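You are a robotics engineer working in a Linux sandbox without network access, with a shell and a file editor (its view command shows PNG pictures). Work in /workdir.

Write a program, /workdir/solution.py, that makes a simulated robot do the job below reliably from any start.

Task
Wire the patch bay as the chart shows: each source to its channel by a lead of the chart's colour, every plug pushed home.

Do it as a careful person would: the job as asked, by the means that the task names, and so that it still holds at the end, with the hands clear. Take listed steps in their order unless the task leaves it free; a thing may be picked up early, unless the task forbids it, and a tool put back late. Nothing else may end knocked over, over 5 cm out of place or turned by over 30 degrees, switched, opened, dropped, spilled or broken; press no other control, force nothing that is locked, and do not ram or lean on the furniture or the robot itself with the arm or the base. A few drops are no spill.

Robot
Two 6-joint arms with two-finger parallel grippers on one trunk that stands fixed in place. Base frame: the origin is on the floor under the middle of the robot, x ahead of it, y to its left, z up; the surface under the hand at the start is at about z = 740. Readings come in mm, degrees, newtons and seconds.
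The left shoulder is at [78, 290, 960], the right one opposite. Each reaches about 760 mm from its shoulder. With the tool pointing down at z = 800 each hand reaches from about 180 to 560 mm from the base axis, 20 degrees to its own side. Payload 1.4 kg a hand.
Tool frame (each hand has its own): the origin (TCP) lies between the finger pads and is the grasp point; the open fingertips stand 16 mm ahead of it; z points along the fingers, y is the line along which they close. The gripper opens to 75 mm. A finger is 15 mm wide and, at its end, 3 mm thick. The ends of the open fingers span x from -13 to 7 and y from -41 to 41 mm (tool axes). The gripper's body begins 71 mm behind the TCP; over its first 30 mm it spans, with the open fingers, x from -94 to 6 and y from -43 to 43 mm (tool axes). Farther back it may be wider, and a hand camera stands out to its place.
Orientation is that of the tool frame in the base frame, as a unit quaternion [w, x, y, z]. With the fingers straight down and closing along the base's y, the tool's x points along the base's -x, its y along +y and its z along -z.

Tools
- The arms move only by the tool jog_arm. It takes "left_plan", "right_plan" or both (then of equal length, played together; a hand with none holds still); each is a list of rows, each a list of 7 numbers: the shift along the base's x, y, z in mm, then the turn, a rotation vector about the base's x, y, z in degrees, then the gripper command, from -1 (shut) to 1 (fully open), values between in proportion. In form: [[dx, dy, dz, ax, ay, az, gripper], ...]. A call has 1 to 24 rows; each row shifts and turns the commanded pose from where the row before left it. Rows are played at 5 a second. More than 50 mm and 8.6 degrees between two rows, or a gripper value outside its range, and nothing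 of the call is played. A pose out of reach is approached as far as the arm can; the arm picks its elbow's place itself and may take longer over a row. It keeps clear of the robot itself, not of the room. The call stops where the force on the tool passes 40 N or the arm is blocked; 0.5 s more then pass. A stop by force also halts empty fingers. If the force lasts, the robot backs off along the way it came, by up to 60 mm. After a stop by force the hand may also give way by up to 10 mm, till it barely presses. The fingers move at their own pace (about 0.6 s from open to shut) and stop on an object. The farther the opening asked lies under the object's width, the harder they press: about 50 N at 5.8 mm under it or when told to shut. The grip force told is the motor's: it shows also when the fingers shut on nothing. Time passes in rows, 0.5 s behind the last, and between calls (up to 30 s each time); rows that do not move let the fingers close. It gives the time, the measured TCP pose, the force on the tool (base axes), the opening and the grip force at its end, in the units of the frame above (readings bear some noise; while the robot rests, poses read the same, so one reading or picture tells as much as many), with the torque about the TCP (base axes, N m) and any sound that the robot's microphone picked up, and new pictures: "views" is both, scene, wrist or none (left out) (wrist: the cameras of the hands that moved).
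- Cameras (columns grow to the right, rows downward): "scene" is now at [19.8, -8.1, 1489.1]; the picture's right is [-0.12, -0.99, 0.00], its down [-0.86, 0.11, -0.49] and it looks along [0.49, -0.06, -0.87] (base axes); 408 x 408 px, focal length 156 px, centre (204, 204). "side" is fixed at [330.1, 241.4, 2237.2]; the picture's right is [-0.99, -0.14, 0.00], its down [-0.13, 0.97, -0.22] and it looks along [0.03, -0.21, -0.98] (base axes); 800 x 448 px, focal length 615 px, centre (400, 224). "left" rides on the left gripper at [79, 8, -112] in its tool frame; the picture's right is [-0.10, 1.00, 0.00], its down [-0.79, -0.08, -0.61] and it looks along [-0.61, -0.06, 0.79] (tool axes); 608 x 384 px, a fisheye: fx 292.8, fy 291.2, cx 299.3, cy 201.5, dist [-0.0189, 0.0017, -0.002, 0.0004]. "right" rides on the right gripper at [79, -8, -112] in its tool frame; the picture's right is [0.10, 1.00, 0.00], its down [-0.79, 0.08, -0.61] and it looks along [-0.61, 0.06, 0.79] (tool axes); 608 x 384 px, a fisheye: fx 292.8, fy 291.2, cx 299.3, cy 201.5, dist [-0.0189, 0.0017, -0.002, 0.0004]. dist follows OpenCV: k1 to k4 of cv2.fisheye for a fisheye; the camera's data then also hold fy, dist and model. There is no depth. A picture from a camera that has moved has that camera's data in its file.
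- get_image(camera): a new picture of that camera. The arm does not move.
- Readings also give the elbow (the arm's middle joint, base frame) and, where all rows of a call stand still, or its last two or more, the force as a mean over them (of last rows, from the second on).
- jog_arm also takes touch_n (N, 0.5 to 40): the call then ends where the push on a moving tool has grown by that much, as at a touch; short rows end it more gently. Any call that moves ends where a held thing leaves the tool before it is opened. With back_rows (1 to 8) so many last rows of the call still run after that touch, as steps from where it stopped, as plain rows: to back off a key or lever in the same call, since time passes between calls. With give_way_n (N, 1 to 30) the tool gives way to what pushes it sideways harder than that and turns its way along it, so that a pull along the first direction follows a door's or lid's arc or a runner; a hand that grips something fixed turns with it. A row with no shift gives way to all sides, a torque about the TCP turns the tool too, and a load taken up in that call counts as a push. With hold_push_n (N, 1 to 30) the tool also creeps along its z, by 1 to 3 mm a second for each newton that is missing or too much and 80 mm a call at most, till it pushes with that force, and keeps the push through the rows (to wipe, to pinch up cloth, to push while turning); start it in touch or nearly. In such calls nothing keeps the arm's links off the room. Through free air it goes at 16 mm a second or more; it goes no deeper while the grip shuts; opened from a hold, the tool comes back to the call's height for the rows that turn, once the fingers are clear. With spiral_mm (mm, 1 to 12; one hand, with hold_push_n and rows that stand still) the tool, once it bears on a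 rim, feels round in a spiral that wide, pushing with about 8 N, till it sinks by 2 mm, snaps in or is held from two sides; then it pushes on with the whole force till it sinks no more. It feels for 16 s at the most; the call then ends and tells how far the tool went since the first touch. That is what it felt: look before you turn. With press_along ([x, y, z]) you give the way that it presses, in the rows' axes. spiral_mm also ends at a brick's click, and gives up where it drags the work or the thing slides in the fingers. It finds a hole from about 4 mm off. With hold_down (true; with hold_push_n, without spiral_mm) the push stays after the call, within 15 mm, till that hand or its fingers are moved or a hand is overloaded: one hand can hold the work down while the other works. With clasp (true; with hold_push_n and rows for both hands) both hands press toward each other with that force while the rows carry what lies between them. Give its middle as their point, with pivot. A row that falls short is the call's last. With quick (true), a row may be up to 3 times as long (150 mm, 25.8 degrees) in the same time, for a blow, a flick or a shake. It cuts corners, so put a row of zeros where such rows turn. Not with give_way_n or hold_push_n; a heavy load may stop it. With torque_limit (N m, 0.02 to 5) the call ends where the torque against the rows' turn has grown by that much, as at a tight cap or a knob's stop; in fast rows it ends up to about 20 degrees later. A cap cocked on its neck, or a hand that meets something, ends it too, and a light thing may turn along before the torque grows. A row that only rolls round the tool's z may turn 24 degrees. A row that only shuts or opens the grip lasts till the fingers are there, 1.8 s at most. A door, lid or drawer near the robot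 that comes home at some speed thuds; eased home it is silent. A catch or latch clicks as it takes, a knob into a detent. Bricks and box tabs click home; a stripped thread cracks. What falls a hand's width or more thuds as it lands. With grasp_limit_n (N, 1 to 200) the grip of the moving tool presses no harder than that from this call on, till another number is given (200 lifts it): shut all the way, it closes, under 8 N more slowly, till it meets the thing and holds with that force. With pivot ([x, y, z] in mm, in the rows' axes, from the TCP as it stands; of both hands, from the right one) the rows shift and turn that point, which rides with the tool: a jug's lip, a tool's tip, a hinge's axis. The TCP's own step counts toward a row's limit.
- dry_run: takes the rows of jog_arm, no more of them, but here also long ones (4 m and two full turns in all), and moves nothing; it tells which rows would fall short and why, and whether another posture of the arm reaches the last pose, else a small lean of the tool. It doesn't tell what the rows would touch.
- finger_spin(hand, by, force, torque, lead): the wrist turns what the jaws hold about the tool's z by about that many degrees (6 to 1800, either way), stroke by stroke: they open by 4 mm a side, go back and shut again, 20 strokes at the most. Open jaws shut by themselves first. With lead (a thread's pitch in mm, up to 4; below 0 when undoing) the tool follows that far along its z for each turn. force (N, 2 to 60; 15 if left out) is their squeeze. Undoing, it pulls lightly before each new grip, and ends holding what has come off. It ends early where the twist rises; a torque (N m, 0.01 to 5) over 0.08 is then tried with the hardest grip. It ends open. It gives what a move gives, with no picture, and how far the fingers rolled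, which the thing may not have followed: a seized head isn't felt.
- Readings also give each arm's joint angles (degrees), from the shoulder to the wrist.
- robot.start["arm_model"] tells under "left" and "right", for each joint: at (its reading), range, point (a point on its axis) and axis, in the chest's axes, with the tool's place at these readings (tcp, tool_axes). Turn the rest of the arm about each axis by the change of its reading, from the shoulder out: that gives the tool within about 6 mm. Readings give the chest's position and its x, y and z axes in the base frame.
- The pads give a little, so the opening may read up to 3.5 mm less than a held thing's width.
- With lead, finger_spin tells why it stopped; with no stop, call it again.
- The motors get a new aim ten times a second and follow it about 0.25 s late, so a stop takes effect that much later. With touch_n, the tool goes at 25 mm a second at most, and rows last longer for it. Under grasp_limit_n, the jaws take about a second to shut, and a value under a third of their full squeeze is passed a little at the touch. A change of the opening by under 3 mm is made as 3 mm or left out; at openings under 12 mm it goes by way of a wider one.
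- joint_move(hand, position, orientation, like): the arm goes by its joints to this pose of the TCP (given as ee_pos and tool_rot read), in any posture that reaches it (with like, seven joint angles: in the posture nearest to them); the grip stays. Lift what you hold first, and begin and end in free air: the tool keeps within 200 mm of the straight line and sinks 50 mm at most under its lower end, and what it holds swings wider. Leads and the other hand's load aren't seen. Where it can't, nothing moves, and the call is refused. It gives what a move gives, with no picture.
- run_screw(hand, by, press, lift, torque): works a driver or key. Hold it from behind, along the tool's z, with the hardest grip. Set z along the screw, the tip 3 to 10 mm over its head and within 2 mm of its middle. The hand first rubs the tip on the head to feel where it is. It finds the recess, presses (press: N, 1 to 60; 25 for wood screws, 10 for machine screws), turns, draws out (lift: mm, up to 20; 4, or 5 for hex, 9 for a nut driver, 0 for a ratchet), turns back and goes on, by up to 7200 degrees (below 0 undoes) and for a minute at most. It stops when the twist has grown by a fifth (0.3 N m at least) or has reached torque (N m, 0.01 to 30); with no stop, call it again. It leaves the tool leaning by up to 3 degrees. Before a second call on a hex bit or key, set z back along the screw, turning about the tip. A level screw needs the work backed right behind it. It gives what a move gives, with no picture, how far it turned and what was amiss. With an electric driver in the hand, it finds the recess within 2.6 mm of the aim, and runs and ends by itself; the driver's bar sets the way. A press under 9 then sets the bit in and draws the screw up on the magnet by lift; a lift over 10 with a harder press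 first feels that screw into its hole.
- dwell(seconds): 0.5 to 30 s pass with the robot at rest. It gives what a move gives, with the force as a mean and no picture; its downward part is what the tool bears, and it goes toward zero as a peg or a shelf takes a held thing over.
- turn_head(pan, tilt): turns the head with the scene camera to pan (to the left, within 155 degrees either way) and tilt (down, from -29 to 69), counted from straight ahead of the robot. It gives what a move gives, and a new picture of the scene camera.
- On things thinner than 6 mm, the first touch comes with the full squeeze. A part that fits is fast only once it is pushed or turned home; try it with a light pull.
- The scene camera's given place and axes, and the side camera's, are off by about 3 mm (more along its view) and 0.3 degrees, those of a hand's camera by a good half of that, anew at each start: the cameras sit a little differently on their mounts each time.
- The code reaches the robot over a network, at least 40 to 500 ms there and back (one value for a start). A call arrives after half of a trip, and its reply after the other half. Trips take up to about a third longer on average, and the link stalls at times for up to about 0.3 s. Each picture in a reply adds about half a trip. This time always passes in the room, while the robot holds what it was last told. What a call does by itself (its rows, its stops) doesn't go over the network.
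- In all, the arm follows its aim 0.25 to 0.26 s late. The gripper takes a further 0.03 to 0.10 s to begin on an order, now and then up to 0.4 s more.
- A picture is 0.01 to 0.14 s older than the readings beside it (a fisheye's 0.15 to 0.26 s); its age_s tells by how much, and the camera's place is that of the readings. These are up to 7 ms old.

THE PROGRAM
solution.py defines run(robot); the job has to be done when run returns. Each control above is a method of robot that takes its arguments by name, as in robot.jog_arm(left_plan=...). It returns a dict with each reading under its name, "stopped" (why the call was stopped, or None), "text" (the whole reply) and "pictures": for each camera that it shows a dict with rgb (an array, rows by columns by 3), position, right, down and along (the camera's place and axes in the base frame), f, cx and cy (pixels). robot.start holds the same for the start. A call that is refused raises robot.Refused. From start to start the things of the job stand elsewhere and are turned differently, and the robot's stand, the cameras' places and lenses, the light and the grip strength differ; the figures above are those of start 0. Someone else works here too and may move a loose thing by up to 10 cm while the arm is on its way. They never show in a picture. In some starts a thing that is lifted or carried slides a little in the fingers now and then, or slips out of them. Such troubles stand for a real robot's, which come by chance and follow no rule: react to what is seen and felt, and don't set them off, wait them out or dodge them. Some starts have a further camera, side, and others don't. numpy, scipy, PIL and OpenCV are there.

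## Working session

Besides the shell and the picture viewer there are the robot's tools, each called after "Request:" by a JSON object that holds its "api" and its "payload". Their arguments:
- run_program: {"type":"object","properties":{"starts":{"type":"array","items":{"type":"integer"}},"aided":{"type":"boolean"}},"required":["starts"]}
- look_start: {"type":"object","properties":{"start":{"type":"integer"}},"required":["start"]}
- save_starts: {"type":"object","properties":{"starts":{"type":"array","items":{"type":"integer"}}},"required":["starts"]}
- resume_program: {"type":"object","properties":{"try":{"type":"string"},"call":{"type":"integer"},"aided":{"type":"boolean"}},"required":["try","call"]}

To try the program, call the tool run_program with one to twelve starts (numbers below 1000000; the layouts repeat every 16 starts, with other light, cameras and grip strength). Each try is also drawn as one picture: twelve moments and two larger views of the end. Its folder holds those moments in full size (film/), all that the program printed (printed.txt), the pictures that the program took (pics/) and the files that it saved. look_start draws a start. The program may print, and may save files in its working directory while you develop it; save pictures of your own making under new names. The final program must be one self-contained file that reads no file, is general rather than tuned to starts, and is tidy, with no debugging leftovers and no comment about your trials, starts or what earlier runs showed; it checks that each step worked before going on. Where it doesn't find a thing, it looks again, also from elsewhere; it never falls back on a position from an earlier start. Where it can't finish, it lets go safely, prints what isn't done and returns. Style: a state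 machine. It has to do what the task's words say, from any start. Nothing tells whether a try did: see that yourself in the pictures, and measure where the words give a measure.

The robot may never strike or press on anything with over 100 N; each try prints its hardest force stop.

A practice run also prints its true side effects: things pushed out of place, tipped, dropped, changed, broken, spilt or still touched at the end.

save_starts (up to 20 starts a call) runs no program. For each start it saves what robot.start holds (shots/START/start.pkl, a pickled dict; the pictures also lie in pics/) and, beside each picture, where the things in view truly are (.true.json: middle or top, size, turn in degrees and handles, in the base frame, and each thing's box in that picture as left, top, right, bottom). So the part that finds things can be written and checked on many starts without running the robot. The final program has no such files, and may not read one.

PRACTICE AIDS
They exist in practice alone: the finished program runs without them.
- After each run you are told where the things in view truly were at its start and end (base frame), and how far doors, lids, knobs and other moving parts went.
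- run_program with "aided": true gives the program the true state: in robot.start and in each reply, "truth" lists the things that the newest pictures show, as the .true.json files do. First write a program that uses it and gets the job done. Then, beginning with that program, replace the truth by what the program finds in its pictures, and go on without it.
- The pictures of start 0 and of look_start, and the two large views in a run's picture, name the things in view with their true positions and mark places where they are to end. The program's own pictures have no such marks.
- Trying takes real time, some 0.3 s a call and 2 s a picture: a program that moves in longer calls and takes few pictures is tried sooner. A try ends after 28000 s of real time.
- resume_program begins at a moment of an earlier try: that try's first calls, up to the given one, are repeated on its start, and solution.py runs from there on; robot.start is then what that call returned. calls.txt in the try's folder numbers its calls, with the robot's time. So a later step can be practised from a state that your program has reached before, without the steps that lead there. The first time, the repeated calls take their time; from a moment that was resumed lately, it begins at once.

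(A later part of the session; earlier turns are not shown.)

```bash
cd /workdir && cat src/k_job.py
```

```text
# ---------------------------------------------------------------------------
# The job, as a state machine
# ---------------------------------------------------------------------------

State = enum.Enum("State", "FIND_BAY READ_CHART SEARCH PLAN PICK CARRY SHIFT ENTER SEAT CHECK REGRIP "
                           "INSPECT RECOVER FINISH FIND_MATE UNPLUG")


class Job(Planner):
    """Each state is a method that does one step, checks it and names the next state."""

    PLUGGED = (State.SEAT, State.CHECK, State.REGRIP, State.UNPLUG)         # the hand is at a plug in a jack
    HANDLING = (State.PICK, State.CARRY, State.SHIFT, State.ENTER) + PLUGGED
    MOST_SETBACKS = 70
    MOST_TRIES = 12                 # moves toward one jack
    # Places in the bay's frame from which the table is searched: first these, then those of the next row.
    SEARCH_POINTS = (((-110, -80), (-130, -320), (20, -340), (170, -340), (-110, 110), (-130, 320), (20, 340), (170, 340)),
                     ((-60, -440), (100, -450), (260, -320), (-170, -180), (-170, 200), (-60, 480), (100, 480), (260, 340)))

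    def __init__(self, robot):
        super().__init__(robot)
        self.state = State.FIND_BAY
        self.failed_state = None
        self.setbacks = 0
        self.counts = collections.Counter()
        self.current = None         # the move that is under way
        self.shifting = False
        self.mates = {}             # where the free plug of a lead in a jack is expected
        self.arm = self.right
        self.stance = None          # how the jack that is being worked on is reached

    def run(self):
        while self.state is not State.FINISH:
            try:
                self.state = getattr(self, self.state.name.lower() + "_state")()
            except (Setback, self.arm.robot.Refused) as setback:
                print(f"{self.state.name}: {setback}")
                self.setbacks += 1
                if self.state is not State.RECOVER:
                    self.failed_state = self.state
                self.state = State.RECOVER if self.setbacks < self.MOST_SETBACKS + 10 else State.FINISH
        self.finish()

    def again(self, *what):
        """Count one more try at something."""
        self.counts[what] += 1
        return self.counts[what]

    # -- getting to know the place

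    def find_bay_state(self):
        if self.again("bay") > 4:
            return State.FINISH
        self.find_bay()
        self.calibrate()
        return State.READ_CHART

    def read_chart_state(self):
        if self.again("chart") > 3:
            return State.FINISH
        readings = []
        for view in self.chart_views():
            chart = read_chart(view, self.bay)
            if chart is not None and chart in readings:
                self.chart = chart
                return State.SEARCH
            readings.append(chart)
        raise Setback("no two pictures of the chart gave the same reading")

    def all_found(self):
        return all(sum(len(lead.plugs) == 2 for lead in self.loose(colour)) >= self.wanted(colour) for colour in COLOURS)

    def search_state(self):
        """Look over the table, and again at every plug that was seen without its fellow."""
        turn_by = (0, 35, -35)[(self.again("search") - 1) % 3]
        for points in self.SEARCH_POINTS:
            for x, y in points:
                if self.all_found():
                    break
                self.survey(self.bay([x, y, 0]), yaw=turn_by)
            for lead in sorted(self.leads, key=lambda lead: -lead.plugs[0].quality):
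                for yaw in (turn_by, turn_by + 40):
                    if lead in self.leads and lead.jack is None and len(lead.plugs) == 1 and not self.all_found():
                        self.survey(lead.plugs[0].boot - 25 * lead.plugs[0].axis, yaw=yaw)
        if self.table is None:
            self.note_table()
        return State.PLAN

    @property
    def lone_jack(self):
        """The filled jack of a wire that has only one of its plugs in, if there is one."""
        return next((jack for wire in self.wires_with(1) for jack in wire.jacks if jack in self.filled), None)

    def find_mate_state(self):
        """Find the free plug of the lead that is in a jack: a plug of its colour that wasn't lying there before."""
        jack = self.lone_jack
        colour, anchor = self.filled[jack], jack_plug(self.bay, jack, self.filled[jack])
        expected = self.mates.get(jack, self.bay([self.LANE, JACKS[jack, 1], 0]))
        self.leads = [lead for lead in self.leads if lead.jack != jack]
        before = list(self.leads)
        lane = [self.bay([self.LANE, JACKS[jack, 1] + y, 0]) for y in (0, 200, -200)]
        lane.sort(key=lambda point: np.linalg.norm(point - expected))
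        for yaw, point in [(0, expected), (35, expected), (-35, expected)] + list(itertools.product((0, 35, -35), lane)):
            self.survey(point, self.arm if yaw == 0 else None, yaw)
            found = []
            for lead in self.leads:
                for plug in lead.plugs:
                    if (lead.jack is None and lead.colour == colour and plug.gap(anchor) < CORD_LENGTH + 50
                            and not any(old.has(plug) and len(old.plugs) + (old.jack is not None) == 2 for old in before)):
                        doubt = np.linalg.norm(plug.centre - expected) / 100 + 4 * (1 - plug.quality) + 2 * (len(lead.plugs) - 1)
                        found.append((doubt, lead, plug))
            doubt, lead, plug = cheapest(found, (np.inf, None, None))
            if doubt < (2.2 if point is expected else 4.5):
                self.leads = [old for old in self.leads if old is not lead] + [self.half_plugged(jack, plug)]
                return State.PLAN
        print(f"FIND_MATE: the other plug of the lead in {jack_name(jack)} doesn't show")
        return State.UNPLUG

    # -- choosing

    def plan_state(self):
        jack = self.lone_jack
        wires = self.wires_with(0) if jack is None else [self.wire_of(jack)]
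        if not wires or self.setbacks >= self.MOST_SETBACKS:
            return State.INSPECT
        halves = [lead for lead in self.leads if lead.jack == jack is not None]
        if jack is not None and not halves:
            return State.FIND_MATE
        move = self.second_move(halves[0]) if halves else self.first_move()
        if move.lead is None:
            self.dropped.add(min(wires, key=lambda wire: len(self.stances(wire.jacks[1], self.filled))))
            return State.PLAN
        tries = self.again("move", move.stance.jack)
        if tries > self.MOST_TRIES:
            self.dropped.add(self.wire_of(move.stance.jack))
            return State.PLAN
        if halves and tries == self.MOST_TRIES // 2 + 1:
            return State.UNPLUG
        if not move.lead.plugs:
            self.again("move", move.stance.jack)
            return State.SEARCH
        self.shifting, self.failed_state = move.hold.grip is None, None
        self.current = move._replace(hold=self.hold_for_shift(move)) if self.shifting else move
        if np.isinf(self.current.hold.cost):
            self.failed_holds.append(move.hold)
            self.forget(move.lead)
            return State.PLAN
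        self.arm, self.stance = self.current.hold.arm, move.stance
        return State.PICK

    def forget(self, lead, point=None):
        """Drop what is known of a lead, and look for it where it was or near a point."""
        self.leads = [other for other in self.leads if other is not lead]
        self.look_for(lead.jack, lead.plug_points.mean(0) if point is None else point)

    def look_for(self, jack, point):
        """Look near a point for a loose lead, or note to look there for the free plug of the lead in a jack."""
        if jack in self.filled:
            self.mates[jack] = point
            return
        for yaw in (0, 35):
            self.survey(point, yaw=yaw)
            if self.all_found():
                break

    # -- moving a plug

    def pick_state(self):
        lead, (_, arm, plug, grip) = self.current.lead, self.current.hold
        raised = nearness(Lead(plug.colour, [plug]).points, self.surroundings(plug), 9) > 0
        self.travel(arm, self.hover(grip.on(plug)), look=True, opening=grip.opening)
        for reach in (18, 9, 9):
            found = self.see_lying(arm, plug, raised, reach)
            surprise = found.gap(plug) + abs(wrap(found.yaw - plug.yaw))
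            plug.centre, plug.axis = found.centre, found.axis
            if min(arm.room(grip.on(plug)), arm.room(self.hover(grip.on(plug))) + 1) < arm.LAST_ROOM + 1.5:
                return State.PLAN
            if surprise < 18:
                break
            arm.move(self.hover(grip.on(plug)), look=True)
        self.pick(arm, plug, grip)
        self.leads = [other for other in self.leads if other is not lead]
        if self.shifting:
            return State.SHIFT
        slid = abs((arm.held.centre - USUAL_HOLD.centre) @ USUAL_HOLD.axis)
        if bite(arm.held) < 1.2 or slid > 8.5 or arm.held.axis @ USUAL_HOLD.axis < np.cos(np.radians(13)):
            raise Setback(f"the {plug.colour} plug sits badly in the fingers")
        return State.CARRY

    def carry_state(self):
        arm, move = self.arm, self.current
        end = self.over_jack(arm.held, move.stance)
        if move.lead.jack is None:
            self.current = move._replace(lead=Lead(move.lead.colour, [move.hold.plug]))
            self.carry(arm, move.lead.points.mean(0), move.landing.tip)
            self.lay(arm, move.landing, end, look=True)
            self.mates[move.stance.jack] = move.landing.centre
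        else:
            self.bring(arm, end, look=True)
        return State.ENTER

    def shift_state(self):
        """Lay the held lead down where the arm that is to plug it in can take it well."""
        arm, (_, lead, stance, hold, _) = self.arm, self.current
        _, laid = self.best_spot(arm, arm.held, self.spots(lead, hold.plug, stance.arm))
        if laid is None:
            raise Setback("there is no place to lay the lead")
        above = pose_for(arm.held, laid.plugs[0]).nudged(45 * UP)
        if len(laid.plugs) == 2:
            self.carry(arm, lead.points.mean(0) if len(lead.cord) else arm.pose(arm.held.boot), laid.plugs[1].tip)
            self.lay(arm, laid.plugs[1], above, rest=0)
        else:
            self.bring(arm, above, rest=0)
        self.put_down(arm, laid.plugs[0])
        self.leads = [other for other in self.leads if other is not lead]
        if lead.jack is None:
            self.survey(laid.points.mean(0))
        self.look_for(lead.jack, laid.plugs[0].centre)
        return State.PLAN

    # -- plugging in

    def enter_state(self):
        self.enter(self.stance)
        return State.SEAT

    def seat_state(self):
        self.seat(self.stance, berth=20.0 * self.counts["seat", self.stance.jack])
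        return State.CHECK

    def view_jack(self, stance, aside=0.0):
        """Look at a jack from over it, or from so far to one side."""
        pose = self.over_jack(USUAL_HOLD, stance)
        further = pose.nudged(self.bay.axes @ [-10, aside, 15])
        self.travel(stance.arm, further if stance.arm.room(further) > 0 else pose, look=True, opening=21.0)
        self.see_bay(stance.arm, anew=True)

    def check_state(self):
        """Let go, and see from above whether the plug is home; if it stays hidden, go by what the hand saw."""
        stance, depth = self.stance, None
        arm, jack, wire = stance.arm, stance.jack, self.wire_of(stance.jack)
        if arm.held is not None:
            self.release(stance)
            self.see_bay(arm, anew=True)
            depth = self.depth_seen(arm.view, jack, wire.colour)
        for aside in (0, -45, 45):
            if not depth:
                self.view_jack(stance, aside)
                depth = self.depth_seen(arm.view, jack, wire.colour)
                if depth == 0:
                    self.filled.pop(jack, None)
                    print(f"CHECK: {jack_name(jack)} is empty")
                    self.look_for(sum(wire.jacks) - jack, self.bay([-80, JACKS[jack, 1], 0]))
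                    return State.PLAN
        self.filled[jack], self.depths[jack] = wire.colour, depth or self.depths[jack]
        if self.depths[jack] < self.SURE_DEPTH and self.again("seat", jack) <= (4 if self.depths[jack] < self.HOME_DEPTH else 2):
            return State.REGRIP
        return State.PLAN

    def regrip_state(self):
        jack = self.stance.jack
        self.regrip(self.stance, self.filled[jack], self.depths[jack])
        return State.SEAT

    def unplug_state(self):
        """Pull out a plug whose fellow can't be found or taken, so that its lead can be laid down anew."""
        jack = self.lone_jack
        colour, stances = self.filled[jack], self.stances(jack, self.filled)
        if not stances or self.again("unplug", jack) > 2:
            self.dropped.add(self.wire_of(jack))
            return State.PLAN
        self.stance = stance = stances[0]
        self.arm = stance.arm
        self.view_jack(stance)
        self.regrip(stance, colour, self.depths[jack])
        self.pull(stance)
        self.back_off(stance)
        del self.filled[jack]
        self.leads = [lead for lead in self.leads if lead.jack != jack]
        plug = self.arm.held.moved(self.arm.pose)
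        self.current = Move(0.0, Lead(colour, [plug]), stance, Hold(0.0, self.arm, plug, PLUGGING_GRIPS[0]), None)
        return State.SHIFT

    def inspect_state(self):
        """Look at all the plugs once more, and go back to any that doesn't seem to be home."""
        if self.again("inspect") > 4:
            return State.FINISH
        readings = collections.defaultdict(list)
        for column in range(0, COLUMNS, 2):
            for stance in self.stances(column, ())[:1]:
                self.view_jack(stance)
                for jack, colour in self.filled.items():
                    depth = self.depth_seen(stance.arm.view, jack, colour) if abs(jack % COLUMNS - column) <= 3 else None
                    if depth is not None:
                        readings[jack].append(depth)
        middles = {jack: sorted(depths)[len(depths) // 2] for jack, depths in readings.items() if len(depths) > 1}
        for jack, depth in middles.items():
            if depth < max(self.HOME_DEPTH, np.median(list(middles.values())) - 1.5):
                self.depths[jack] = depth
                for stance in self.stances(jack, self.filled)[:1]:
                    if self.again("revisit", jack) <= 2:
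                        self.arm, self.stance = stance.arm, stance
                        return State.CHECK
        return State.FINISH

    # -- setbacks and the end

    def recover_state(self):
        """Get the hands free of whatever they bear on, and go on from what is true now."""
        arm, failed = self.arm, self.failed_state
        if failed not in self.HANDLING:
            return failed
        if self.holder is not None:
            self.let_go_bay()
        else:
            arm.relax()
        if failed in self.PLUGGED:
            self.release(self.stance)
            return State.CHECK
        move, holding = self.current, arm.held is not None and arm.width > 9
        jack = move.stance.jack
        self.failed_holds.append(move.hold)
        if holding and failed is State.ENTER:
            self.failed_stances[move.stance[1:]] += 1
            self.back_off(move.stance)
            if self.again("enter", jack) % 2:
                arm.move(self.over_jack(arm.held, move.stance), look=True)
                return State.ENTER
        if holding and failed is not State.SHIFT:
            return State.SHIFT
        if holding and self.again("drop", self.counts["move", jack], jack) <= 2:
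            self.drop_gently(arm)
        where = arm.pose(move.hold.grip.held("red").boot) * [1, 1, 0] + TABLE_Z * UP
        arm.held = None
        arm.grip(max(arm.opening, 26.0))
        arm.follow(arm.pose.nudged(max(TABLE_Z + 120 - arm.pose.origin[2], 0) * UP), speed=20, rest=0)
        self.forget(move.lead, None if failed is State.PICK else where)
        return State.PLAN

    def drop_gently(self, arm):
        """Lower the held plug to the table in the lane, and let go."""
        y = self.bay.inverse(arm.pose.origin)[1]
        for yaw in sorted(range(-180, 180, 20), key=lambda yaw: abs(wrap(yaw - yaw_of(arm.pose.axes @ arm.held.axis)))):
            spot = Plug(arm.held.colour, self.bay([self.LANE, y, PLUG_RADIUS]), heading(yaw))
            pose = pose_for(arm.held, spot)
            if arm.room(pose) > 0 and self.hand_clearance(pose) > 6:
                return self.put_down(arm, spot)

    def finish(self):
        """Leave both hands clear, and tell what isn't done."""
        for arm in self.arms:
            try:
                arm.relax()
                if arm.held is not None and self.failed_state in self.PLUGGED:
                    self.release(self.stance)
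                elif arm.held is not None:
                    self.drop_gently(arm)
                self.step_aside(arm)
            except (Setback, arm.robot.Refused) as setback:
                print(f"FINISH: {setback}")
        faults = [] if self.chart else ["the bay and its chart couldn't be read"]
        for wire in self.chart:
            for jack in wire.jacks:
                if jack not in self.filled:
                    faults.append(f"{jack_name(jack)} lacks its {wire.colour} plug")
                elif self.depths[jack] < self.HOME_DEPTH:
                    faults.append(f"the plug in {jack_name(jack)} isn't home")
        print("Not done: " + "; ".join(faults) if faults else "The bay is wired as the chart shows.")


def run(robot):
    Job(robot).run()
```

```bash
cd /workdir && cat src/j_plan.py work/dev.py
```

```text
# ---------------------------------------------------------------------------
# Planning
# ---------------------------------------------------------------------------

Hold = collections.namedtuple("Hold", "cost arm plug grip")     # without a grip, the lead has to be shifted first
Move = collections.namedtuple("Move", "cost lead stance hold landing")
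NO_HOLD = Hold(np.inf, None, None, None)
NO_MOVE = Move(np.inf, None, None, None, None)


def cheapest(options, default=None):
    return min(options, key=lambda option: option[0], default=default)


def nearness(a, b, reach):
    """From 0, for sets of points that keep `reach` apart as seen from above, to 1 where they touch."""
    return 1 - cdist(a[:, :2], b[:, :2]).min(initial=reach) / reach


def clash(new, old):
    """What it costs to lay one lead where another lies: plugs get buried, lie on cords or can be mixed up."""
    plugs, others = new.plug_points, old.plug_points
    return (12 * nearness(new.points, others, 36) + 8 * nearness(plugs, old.cord, 55) ** 2
            + 3 * bool(old.plugs) * nearness(new.cord, old.cord, 25)
            + 2 * (new.colour == old.colour) * nearness(plugs, others, 90))


class Planner(Fitter):
    """Chooses the next move.

    One lead is wired at a time: while its first plug goes in, the other is laid on a free part of
    the table, to be picked up next. A plug in a source's jack bars the straight way to the channel
    beneath, which the hand then reaches leaning to a side where the sources are still empty.
    """

    # Rolls of the hand, what they cost, and how many sources on that side they need empty at a channel.
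    ROLLS = ((0, 0.0, 0), (22, 0.4, 1), (-22, 0.4, 1), (47, 1.2, 2), (-47, 1.2, 2))
    # Landings of the free plug: its x, its y from the first jack, its yaw, and how far its cord then draws it back.
    LANDINGS = ((-112, 200, 62, 30), (-124, 105, 60, -18))
    SHIFT_COST = 7.0

    def __init__(self, robot):
        super().__init__(robot)
        self.chart = []
        self.dropped = set()        # wires that have been given up
        self.table = None           # the outline of where things have been seen to lie
        self.failed_holds = []
        self.failed_stances = collections.Counter()
        self.known_stances = {}

    def wires_with(self, plugs):
        """The wires that have so many of their plugs in."""
        return [wire for wire in self.chart
                if sum(jack in self.filled for jack in wire.jacks) == plugs and wire not in self.dropped]

    def wire_of(self, jack):
        return next(wire for wire in self.chart if jack in wire.jacks)

    @property
    def loops(self):
        return [self.loop(wire) for wire in self.wires_with(2)]

    def loose(self, colour):
        """The loose leads of a colour, the surest first."""
        leads = [lead for lead in self.leads if lead.colour == colour and lead.jack is None]
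        return sorted((lead for lead in leads if len(lead.plugs) == 2 or lead.plugs[0].quality > 0.7 and len(lead.cord) > 8),
                      key=lambda lead: -sum(plug.quality for plug in lead.plugs))

    def wanted(self, colour):
        return sum(wire.colour == colour for wire in self.wires_with(0))

    def note_table(self):
        corners = self.bay([(x, y, 0) for x in (-150, BAY_DEPTH) for y in (-BAY_LENGTH / 2, BAY_LENGTH / 2)])
        self.table = ConvexHull(np.vstack([corners] + [lead.points for lead in self.leads if len(lead.plugs) == 2])[:, :2])

    def brink(self, lead):
        """What it costs to lay a lead's plugs beyond where the table is known to be."""
        beyond = lead.plug_points[:, :2] @ self.table.equations[:, :2].T + self.table.equations[:, 2]
        return (max(beyond.max(), 0) / 20) ** 2

    # -- what the arms can do

    def try_stance(self, arm, jack, roll, cost, neighbours):
        """The stance with a roll at a jack, or None if the arm can't take it while the other holds the bay."""
        column, side, empty = jack % COLUMNS, int(np.sign(roll)), set()
        if jack >= COLUMNS:
            empty = {column + side * step for step in range(int(neighbours > 1), neighbours + 1)} & set(range(COLUMNS))
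        stance = Stance(cost, arm, jack, roll, frozenset(empty))
        poses = [self.at_jack(USUAL_HOLD, stance, depth, self.bay) for depth in (-22, 30, 12)]
        room = min(map(arm.room, poses + [self.over_jack(USUAL_HOLD, stance)]))
        if room < 1 or not self.hold_pose(arm.fellow, jack, poses[-1]):
            return None
        joints = arm.chain.solve(poses[-1])
        aim = joints + arm.give(joints, 24 * self.bay.axes[:, 0], poses[-1](USUAL_HOLD.tip))
        if np.any((aim < arm.chain.low + 3) | (aim > arm.chain.high - 3)):
            return None
        cost += 2 * max(1 - room / 10, 0)
        if neighbours > 1 and jack >= COLUMNS:
            cost += 0.8 * (side * (self.wire_of(column).jacks[1] - jack) > 0)       # the cord from above runs that way
        return stance._replace(cost=cost)

    def stances(self, jack, filled):
        """The stances at a jack that are open while some jacks are filled, best first."""
        key = (jack, self.bay)
        if key not in self.known_stances:
            tried = (self.try_stance(arm, jack, *roll) for arm in self.arms for roll in self.ROLLS)
            self.known_stances[key] = list(filter(None, tried))
        return sorted((stance._replace(cost=stance.cost + 1.5 * self.failed_stances[stance[1:]])
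                       for stance in self.known_stances[key] if stance.empty.isdisjoint(filled)), key=lambda stance: stance.cost)

    def surroundings(self, plug):
        """Points of the other plugs and the cords round a plug."""
        parts = [NOWHERE]
        for lead in self.leads + self.loops:
            parts.append(lead.cord[np.linalg.norm(lead.cord - plug.boot, axis=1) > 25] if plug in lead.plugs else lead.cord)
            parts += [np.linspace(other.boot, other.tip, 12) + side * np.cross(UP, other.axis)
                      for other in lead.plugs if other is not plug for side in (-5, 5)]
        points = np.vstack(parts)
        return points[np.linalg.norm((points - plug.centre)[:, :2], axis=1) < 70]

    def best_hold(self, arm, plug, grips, around=NOWHERE):
        """The best of some grips for a plug on the table."""
        best = NO_HOLD
        for grip in grips:
            if grip.cost >= best.cost:
                break
            pose = grip.on(plug)
            room = arm.room(pose)
            if room < 2 or arm.room(self.hover(pose)) < 0 or self.hand_clearance(pose) < 6:
                continue
            cost = grip.cost + max(1 - room / 10, 0) + 2 * np.clip(1 - finger_clearance(plug, grip, around) / 6, 0, 1.5)
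            cost += sum(0.7 + 1.5 * (old.grip is grip) for old in self.failed_holds if old.arm is arm and old.plug.gap(plug) < 25)
            best = cheapest([best, Hold(cost, arm, plug, grip)])
        return best

    def plugging_hold(self, arm, plug, around=NOWHERE):
        """The best way for an arm to take a plug so that it can be plugged in."""
        across = np.clip((100 - arm.side * plug.centre[1]) / 50, 0, 6)
        failed = sum(old.arm is arm and old.grip is None and old.plug.gap(plug) < 60 for old in self.failed_holds)
        shift = Hold(self.SHIFT_COST + across + 4 * failed, arm, plug, None)
        return cheapest([self.best_hold(arm, plug, PLUGGING_GRIPS, around), shift])

    def holds(self, lead):
        """The best holds on a loose lead for each arm and side of the landing; the cord's bend should face that side."""
        holds = collections.defaultdict(lambda: NO_HOLD if lead.plugs else Hold(self.SHIFT_COST, None, None, None))
        for (plug, other), arm in itertools.product(zip(lead.plugs, lead.plugs[::-1]), self.arms):
            hold, bend = self.plugging_hold(arm, plug, self.surroundings(plug)), np.cross(plug.axis, other.centre - plug.centre)[2]
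            for side in (1, -1):
                cost = hold.cost + (side * bend <= 0) + 2 * (other is plug)
                holds[arm, side] = cheapest([holds[arm, side], hold._replace(cost=cost)])
        return holds

    # -- the order of work

    def second_move(self, lead):
        """The move that brings the free plug of a lead in a jack to its own jack."""
        plug, jack = lead.plugs[0], sum(self.wire_of(lead.jack).jacks) - lead.jack
        holds = {arm: self.plugging_hold(arm, plug, self.surroundings(plug)) for arm in self.arms}
        return cheapest((Move(stance.cost + holds[stance.arm].cost, lead, stance, holds[stance.arm], None)
                         for stance in self.stances(jack, self.filled)), NO_MOVE)

    def first_move(self):
        """The move that begins the cheapest order of all the wires that are left."""
        stock = []
        for colour in COLOURS:
            known = self.loose(colour)
            known = known[:max(sum(len(lead.plugs) == 2 for lead in known), self.wanted(colour))]
            stock += known + [Lead(colour, []) for _ in range(self.wanted(colour) - len(known))]
        holds, loops = {lead: self.holds(lead) for lead in stock}, {wire: self.loop(wire) for wire in self.chart}

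        @functools.cache
        def landing(jack, side, shape):
            """A landing, the arms that can make it, what it costs each arm to pick up, and how it clashes."""
            (x, y, yaw, drawn), wire = shape, self.wire_of(jack)
            y = JACKS[jack, 1] + side * y
            x += np.interp(abs(y), (BAY_LENGTH / 2 - 30, BAY_LENGTH / 2 + 30), (0, 22))     # further from the table's edge
            plug = Plug(wire.colour, self.bay([x, y, PLUG_RADIUS]), self.bay.axes @ heading(side * yaw))
            lying = [Plug(plug.colour, plug.centre - (drawn + swing) * plug.axis, heading(plug.yaw + side * swing))
                     for swing in (-12, 4, 20)]
            half = self.half_plugged(jack, lying[1])
            picks = {arm: self.brink(half) + np.mean([self.plugging_hold(arm, each).cost for each in lying]) for arm in self.arms}
            clashes = {lead: max(clash(half, lead), clash(loops[wire], lead)) for lead in stock}
            clashes.update({other: clash(half, loops[other]) for other in self.chart})
            return plug, [arm for arm in self.arms if self.hanging(arm, USUAL_HOLD, plug.tip, 35)], picks, clashes

        stances = functools.cache(self.stances)

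        @functools.cache
        def routes(wires):
            """The ways to do one of the wires that are left, whichever lead is used."""
            done = [wire for wire in self.chart if wire not in wires and wire not in self.dropped]
            filled, found = frozenset(self.filled).union(*(wire.jacks for wire in done)), []
            for wire, order, side, shape in itertools.product(wires, (1, -1), (1, -1), self.LANDINGS):
                first, second = wire.jacks[::order]
                plug, able, picks, clashes = landing(first, side, shape)
                cost = min((stance.cost + picks[stance.arm] for stance in stances(second, filled | {first})), default=np.inf)
                best = {stance.arm: stance for stance in stances(first, filled)[::-1] if stance.arm in able}
                if best and cost < np.inf:
                    found.append((cost + sum(clashes[other] for other in done), wire, side, plug, clashes, best.values()))
            return found

        @functools.cache
        def plan(wires, leads):
            best = NO_MOVE if wires else NO_MOVE._replace(cost=0.0)
            for cost, wire, side, plug, clashes, options in routes(wires):
                cost += sum(map(clashes.get, leads))
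                for lead in leads:
                    if lead.colour == wire.colour:
                        rest = cost - clashes[lead] + plan(wires - {wire}, leads - {lead}).cost
                        for stance in options:
                            hold = holds[lead][stance.arm, side]
                            if rest + stance.cost + hold.cost < best.cost:
                                best = Move(rest + stance.cost + hold.cost, lead, stance, hold, plug)
            return best

        return plan(frozenset(self.wires_with(0)), frozenset(stock))

    # -- shifting a lead to where it can be taken

    def spots(self, lead, taken, taker):
        """Ways to lay a lead, best first, in which an arm can pick up the plug by which it was taken.

        Its other end stays where it is if the cord allows that; if not, a loose lead is laid along the lane.
        """
        others, spots = [other for other in self.leads + self.loops if other is not lead], []
        ends = [plug for plug in lead.plugs if plug is not taken]
        end = jack_plug(self.bay, lead.jack, lead.colour) if lead.jack is not None else (ends or [None])[0]
        places = [(x, y) for x in (-135, -115, -95) for y in range(-420, 421, 30)]
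        places += [(x, side * y) for x in range(-60, 141, 40) for y in range(270, 421, 30) for side in (1, -1)]
        for (x, y), yaw in itertools.product(places, range(-120, 121, 20)):
            plug = Plug(lead.colour, self.bay([x, y, PLUG_RADIUS]), self.bay.axes @ heading(yaw))
            alone = Lead(lead.colour, [plug])
            if (end is not None and np.linalg.norm(plug.boot - 60 * plug.axis - end.boot + 60 * end.axis) < 140
                    and not nearness(alone.points, Lead(lead.colour, [end]).points, 28)):
                laid, cost = Lead(lead.colour, [plug], cord_between(plug, end), lead.jack), 0.0
            elif lead.jack is None and abs(yaw) >= 40 and x <= -100:
                back = -np.sign(yaw)
                last = Plug(lead.colour, self.bay([self.LANE + 10, y + back * 290, PLUG_RADIUS]), back * self.bay.axes[:, 1])
                laid, cost = Lead(lead.colour, [plug, last], cord_between(plug, last)), 2.0
            else:
                continue
            pose = PLUGGING_GRIPS[0].on(plug)
            room = min(taker.room(pose), taker.room(self.hover(pose)))
            if room > 3 and self.hand_clearance(pose) > 12:
                cost += sum(clash(alone, other) + (0.5 if other.plugs else 0.04) * clash(laid, other) for other in others)
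                spots.append((cost + self.brink(laid) + 2 * max(1 - room / 15, 0) + plug.gap(taken) / 400, laid))
        return sorted(spots, key=lambda spot: spot[0])

    def best_spot(self, arm, held, spots):
        """The first of the spots that an arm can serve with a plug held so."""
        for cost, laid in spots:
            pose = pose_for(held, laid.plugs[0])
            if (min(arm.room(pose), arm.room(pose.nudged(45 * UP))) > 3 and self.hand_clearance(pose) > 12
                    and all(self.hanging(arm, held, last.tip, 35) for last in laid.plugs[1:])):
                return cost, laid
        return np.inf, None

    def hold_for_shift(self, move):
        """The best way to take a lead so that it can be laid down again within better reach."""
        holds = []
        for plug in move.lead.plugs:
            spots = self.spots(move.lead, plug, move.stance.arm)
            for arm, flipped in itertools.product(self.arms, (False, True)):
                grips = [grip for grip in PLAIN_GRIPS if (abs(grip.swing) > 90) == flipped]
                hold = self.best_hold(arm, plug, grips, self.surroundings(plug))
                if hold.grip:
                    holds.append(hold._replace(cost=hold.cost + self.best_spot(arm, hold.grip.held(plug.colour), spots)[0]))
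        return cheapest(holds, NO_HOLD)

# ===== development harness =====
import pickle,time,sys,types,base64,zlib,traceback,builtins
np.set_printoptions(precision=1,suppress=True,linewidth=220)
_F=open('out.txt','w'); LOG=[]; CALL=[0]; NOW=[0.0]; _LF=open('log.pkl','wb')
_T0=time.time(); CAP=[3000,16]
def say(*a): _F.write('[%d %.0fs] '%(CALL[0],NOW[0])+' '.join(map(str,a))+'\n'); _F.flush()
_NP=[0]
def print(*a):
    say('PRINT',*a); _NP[0]+=1
    if _NP[0]<6 or str(a[0]).startswith(('Not done','The bay')): builtins.print(CALL[0],str(a[0])[:200])
_m=types.ModuleType('sol'); sys.modules['sol']=_m
def _pack(v):
    d=dict(v.__dict__); d['rgb']=cv2.imencode('.jpg',v.rgb,[cv2.IMWRITE_JPEG_QUALITY,97,cv2.IMWRITE_JPEG_SAMPLING_FACTOR,cv2.IMWRITE_JPEG_SAMPLING_FACTOR_444])[1].tobytes()
    d['layers']={'clear':cv2.imencode('.png',v.layers['clear'].astype(np.uint8))[1].tobytes()}; return d
def _unpack(v,d):
    v.__dict__.update(d); v.rgb=cv2.imdecode(np.frombuffer(d['rgb'],np.uint8),1); v.layers={'clear':cv2.imdecode(np.frombuffer(d['layers']['clear'],np.uint8),0).astype(np.float32)}
View.__getstate__=_pack; View.__setstate__=_unpack
Arm.__getstate__=lambda s:{k:v for k,v in s.__dict__.items() if k!='robot'}
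for _k,_v in list(globals().items()):
    if isinstance(_v,type) and (_v.__module__==__name__ or _k in('State','Wire','Hold','Move','Stance')): _v.__module__='sol'; setattr(_m,_k,_v)
def record(kind,**k): pickle.dump(dict(k,kind=kind,call=CALL[0],t=NOW[0]),_LF); _LF.flush()
_take=Arm.take; _send=Arm.send; SENDER=[None]
def send(s,*a): SENDER[0]=s; return _send(s,*a)
Arm.send=send
def take(s,reply):
    aim=s.aim; _take(s,reply)
    if s is not SENDER[0]: return
    CALL[0]+=1; NOW[0]=reply['t']
    who=[f.name for f in traceback.extract_stack()[:-1] if f.name not in ('play','run','<module>','take','wrapped','send','_run_code','_run_module_as_main')][-4:]
    F=reply.get(s.hand+'_mean force',reply[s.hand+'_wrist_force'])
    extra=[l for l in reply['text'].split('\n') if l.split(':')[0] not in reply or 'sound' in l or 'reach' in l]
    pic=s.hand in reply['pictures']
    say(' ',s.hand[0],'/'.join(who),s.pose.origin,angles_of(s.pose.axes),'lag',aim-s.reading,'F',F,'w',s.width,'PIC'*pic,reply['stopped'] or '',extra or '')
    record('call',hand=s.hand,who=who,aim=aim,reading=s.reading,pose=s.pose,F=F,width=s.width,view=s.view if pic else None,mount=s.mount,truth=reply.get('truth'))
Arm.take=take
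def snapshot(obj): record('state',blob=zlib.compress(pickle.dumps(obj)))

def _wrap(cls,name,f):
    old=getattr(cls,name)
    def wrapped(self,*a,**k):
        r=old(self,*a,**k); f(self,r,*a); return r
    setattr(cls,name,wrapped)
def hs(p):
    q=p.moved(PLUGGING_GRIPS[0].tool); return '%s pitch %.1f yaw %.1f q %.2f'%(q.centre,np.degrees(np.arcsin(q.axis[2])),q.yaw,p.quality)
def ls(l): return l.colour[0]+('' if l.jack is None else '@%d'%l.jack)+'/'.join('(%d,%d,%d)'%(*p.centre[:2],p.yaw) for p in l.plugs)
_wrap(Fitter,'tip_place',lambda s,r,arm,j:say('TIP',j,r,'held',hs(arm.held),'dir',100*(s.seen_bay.axes.T@arm.pose.axes@arm.held.axis)[1:],'bay',s.seen_bay([0,0,50]),'%.1f'%yaw_of(s.seen_bay.axes[:,0])))
_wrap(Fitter,'pick',lambda s,r,arm,p,g,*a:say('PICKED',p.colour,p.centre,round(p.yaw),(g.tilt,g.roll,g.swing),'w',arm.width,hs(arm.held),'bite %.1f'%bite(arm.held)))
_wrap(Fitter,'depth_seen',lambda s,r,v,j,c:say('DEPTH',j,r))
_wrap(Cell,'note',lambda s,r,v:say('LEADS',' '.join(map(ls,s.leads))))

def jn(j): return 'UL'[j//9]+str(j%9+1)
def bp(s,p): return '(%d,%d,%d)'%(*s.bay.inverse(p.centre)[:2],wrap(p.yaw-yaw_of(s.bay.axes[:,0])))
def _state(name):
    old=getattr(Job,name)
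    def wrapped(s):
        if name in('plan_state','unplug_state','enter_state','check_state','inspect_state','recover_state','search_state'): snapshot(s)
        if name=='plan_state' and (NOW[0]>CAP[0] or s.setbacks>CAP[1]): say('CAPPED'); return State.FINISH
        t=time.process_time(); say('STATE',name); r=old(s)
        if name=='plan_state' and r is State.PICK:
            m=s.current; h=m.hold
            say('MOVE',jn(m.stance.jack)+m.stance.arm.hand[0]+'%+d'%m.stance.roll,h.arm.hand,m.lead.colour,'SHIFT'*s.shifting,'from',bp(s,h.plug),'grip',(h.grip.tilt,h.grip.roll,h.grip.swing),'cost %.1f'%h.cost,'land '+bp(s,m.landing) if m.landing else '','cpu %.1f'%(time.process_time()-t))
        if name=='read_chart_state': say('CHART',s.chart,s.bay.origin,yaw_of(s.bay.axes[:,0]))
        return r
    setattr(Job,name,wrapped)
for _n in [n for n in dir(Job) if n.endswith('_state')]: _state(_n)
_wrap(Job,'find_mate_state',lambda s,r:say('MATE',jn(s.lone_jack),r.name,[bp(s,l.plugs[0]) for l in s.leads if l.jack==s.lone_jack]))
_fh=Fitter.fit_held
def _fit_held(arm):
    r=_fh(arm)
    if traceback.extract_stack()[-2].name=='pick': say('BOTTOM',hs(r),'slid %.1f'%((r.centre-arm.gripped.centre)@arm.gripped.axis))
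    return r
Fitter.fit_held=staticmethod(_fit_held)
def run(robot):
    try:
        if 'RESUME' in globals():
            job=pickle.loads(zlib.decompress(base64.b64decode(RESUME)))
            for a in job.arms: a.robot=robot
        else: job=Job(robot)
        job.run(); say('END bay',job.bay.origin,job.seen_bay.origin,'setbacks',job.setbacks,'real',time.time()-_T0,'cpu',time.process_time(),time.ctime(_T0)); snapshot(job)
    except Exception: say('CRASH',traceback.format_exc()[-1500:]); builtins.print('CRASH')
```

```bash
cd /workdir && cat work/dbg.py work/pics.py work/ed.py; python3 work/sum.py 022 161 | cut -c1-3000
```

```text
import sys,pickle,glob,time,types,zlib,os
src=''.join(open(f).read() for f in sorted(glob.glob('/workdir/src/[a-y]_*.py')))
exec(compile(src,'sol','exec'))
np.set_printoptions(precision=2,suppress=True,linewidth=200)
_m=types.ModuleType('sol'); sys.modules['sol']=_m; _m.__dict__.update(globals())
def _unpack(v,d):
    v.__dict__.update(d); v.rgb=cv2.imdecode(np.frombuffer(d['rgb'],np.uint8),1); v.layers={'clear':cv2.imdecode(np.frombuffer(d['layers']['clear'],np.uint8),0).astype(np.float32)}
View.__setstate__=_unpack
def load(run,calls=None):
    d=run if '/' in run else glob.glob(f'/workdir/runs/{run}*')[0]; f=open(d+'/log.pkl','rb')
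    while True:
        try: r=pickle.load(f)
        except Exception: return
        if calls is None or r['call'] in calls: yield r
def state(run,call=10**9): return pickle.loads(zlib.decompress([r['blob'] for r in load(run) if r['kind']=='state' and r['call']<=call][-1]))
def qmat(q): return Rotation.from_quat([q[1],q[2],q[3],q[0]]).as_matrix()
def draw(view,plug,size=50,k=5,label=None):
    uv,n,w=plug_edges(view,plug.centre,plug.axis,14); c=np.round(view.project(plug.centre)).astype(int)
    big=cv2.copyMakeBorder(view.rgb,200,200,200,200,0); c=np.clip(c,-100,[700,480])
    im=cv2.resize(big[200+c[1]-size:200+c[1]+size,200+c[0]-size:200+c[0]+size],None,fx=k,fy=k,interpolation=cv2.INTER_CUBIC)
    im=(255*(im/255.)**0.7).astype(np.uint8)
    pin,_=outline(view.camera.origin,plug.centre,plug.axis,(17,47),(3.2,3.2),6)
    for p,ww in list(zip(uv,w))+[(p,-1) for p in view.project(pin)]:
        if ww: cv2.circle(im,tuple(np.round((p-c+size+0.5)*k-0.5).astype(int).tolist()),1,(0,255,0) if ww>0 else (255,0,255),-1)
    im=im[::-1,::-1].copy()
    if label: cv2.putText(im,label,(3,14),0,0.5,(0,255,255),1)
    return im
def upright_pic(view,label='',k=1.0):
    im=cv2.resize(view.rgb[::-1,::-1],None,fx=k,fy=k,interpolation=cv2.INTER_AREA if k<1 else cv2.INTER_CUBIC); cv2.putText(im,str(label),(3,16),0,0.55,(0,255,255),2); return im
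def sheet(ims,cols,name='/workdir/work/m.png'):
    ims=list(ims)
    while len(ims)%cols: ims.append(np.zeros_like(ims[0]))
    cv2.imwrite(name,np.vstack([np.hstack(ims[i:i+cols]) for i in range(0,len(ims),cols)])[...,::-1])
exec(open('/workdir/work/dbg.py').read())
# run cols scale calls...
C=set()
for a in sys.argv[4:]: C|=set(range(int(a.split('-')[0]),int(a.split('-')[-1])+1))
sheet([upright_pic(r['view'],'%d %s %s'%(r['call'],r['hand'][0],r['who'][-2:][0]),float(sys.argv[3])) for r in load(sys.argv[1],C) if r['kind']=='call' and r['view'] is not None],int(sys.argv[2]))
def sub(f,a,b,n=1):
    s=open(f).read(); assert s.count(a)>=1,(f,a); open(f,'w').write(s.replace(a,b,n))
def between(f,a,b,new):
    s=open(f).read(); i=s.index(a); j=s.index(b,i) if b else len(s); open(f,'w').write(s[:i]+new+s[j:])
A,B,C,D,E_,F,G,H,I,J,K=['/workdir/src/'+n+'.py' for n in 'a_base b_arm c_plug d_bay e_table f_chart g_grip h_cell i_fitter j_plan k_job'.split()]
== 022_start161 
  [23] L8r+0 (-67,-85,110)g-7,-10>(-112,68,62) held(x5 p1.2 b5.5) e3 s20/24/26/28/29/29 D28 s29 s31/34 D30 mate(-125,12,67) [74] U6r+0 (-125,12,67) e3 s23/33/33 D31 
  [99] L7l+0 (170,304,-104)g7,30>(-124,17,60) bot(10 q0.8) bot(-6 q0.8) held(x-4 p-2.0 b4.0) e3 s32/32 D31 mate(-107,98,-31) [136] U9r+0 (-107,98,-31) !!138:PICK: the yellow plug isn't where it was!! mate(-100,102,-28) [152] U9r+0 (-100,102,-28)g0,-10 !!154:PICK: the yellow plug isn't where it was!! mate(-132,145,-158) [168] U9r+0 SHIFTl (-132,145,-158)g5,0,-180 !!169:PICK: the yellow plug isn't where it was!! mate(-111,172,41) [177] U9r+0 (-111,172,41) !!185:ENTER: the bay's front doesn't show!! !!189:ENTER: the bay's front doesn't show!! mate(-123,114,68) [203] U9r-22 (-123,114,68)g0,-10 held(x0 p-6.3 b12.4) !!210:ENTER: the bay's front doesn't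 show!! !!214:ENTER: the bay's front doesn't show!! mate(-111,-1,-17) [223] U9r+22 (-111,-1,-17)g0,-10 !!230:ENTER: the bay's front doesn't show!! !!234:ENTER: the bay's front doesn't show!! mate(-121,19,21) UNPLUG !!244:UNPLUG: the bay's front doesn't show!! !!249:CHECK: the bay's front doesn't show!! !!254:CHECK: the bay's front doesn't show!! !!259:CHECK: the bay's front doesn't show!! !!264:CHECK: the bay's front doesn't show!! !!269:CHECK: the bay's front doesn't show!! !!274:CHECK: the bay's front doesn't show!! !!279:CHECK: the bay's front doesn't show!! !!284:CHECK: the bay's front doesn't show!! !!289:CHECK: the bay's front doesn't show!! !!294:CHECK: the bay's front doesn't show!! !!299:CHECK: the bay's front doesn't show!! !!304:CHECK: the bay's front doesn't show!! !!309:CHECK: the bay's front doesn't show!! !!314:CHECK: the bay's front doesn't show!! !!319:CHECK: the bay's front doesn't show!! !!324:CHECK: the bay's front doesn't show!! !!329:CHECK: the bay's front doesn't show!! !!334:CHECK: the bay's front doesn't show!! !!339:CHECK: the bay's front doesn't show!! !!344:CHECK: the bay's front doesn't show!! !!349:CHECK: the bay's front doesn't show!! !!354:CHECK: the bay's front doesn't show!! !!359:CHECK: the bay's front doesn't show!! !!364:CHECK: the bay's front doesn't show!! !!369:CHECK: the bay's front doesn't show!! !!374:CHECK: the bay's front doesn't show!! !!379:CHECK: the bay's front doesn't show!! !!384:CHECK: the bay's front doesn't show!! !!389:CHECK: the bay's front doesn't show!! !!394:CHECK: the bay's front doesn't show!! !!399:CHECK: the bay's front doesn't show!! !!404:CHECK: the bay's front doesn't show!! !!409:CHECK: the bay's front doesn't show!! !!414:CHECK: the bay's front doesn't show!! !!419:CHECK: the bay's front doesn't show!! !!424:CHECK: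 the bay's front doesn't show!! !!429:CHECK: the bay's front doesn't show!! !!434:CHECK: the bay's front doesn't show!! !!439:CHECK: the bay's front doesn't show!! !!444:CHECK: the bay's front doesn't show!! !!449:CHECK: the bay's front doesn't show!! !!454:CHECK: the bay's front doesn't show!! !!459:CHECK: the bay's front doesn't show!! !!464:CHECK: the bay's front doesn't show!! !!469:CHECK: the bay's front doesn't show!! !!474:CHECK: the bay's front doesn't show!! !!479:CHECK: the bay's front doesn't show!! !!484:CHECK: the b
```

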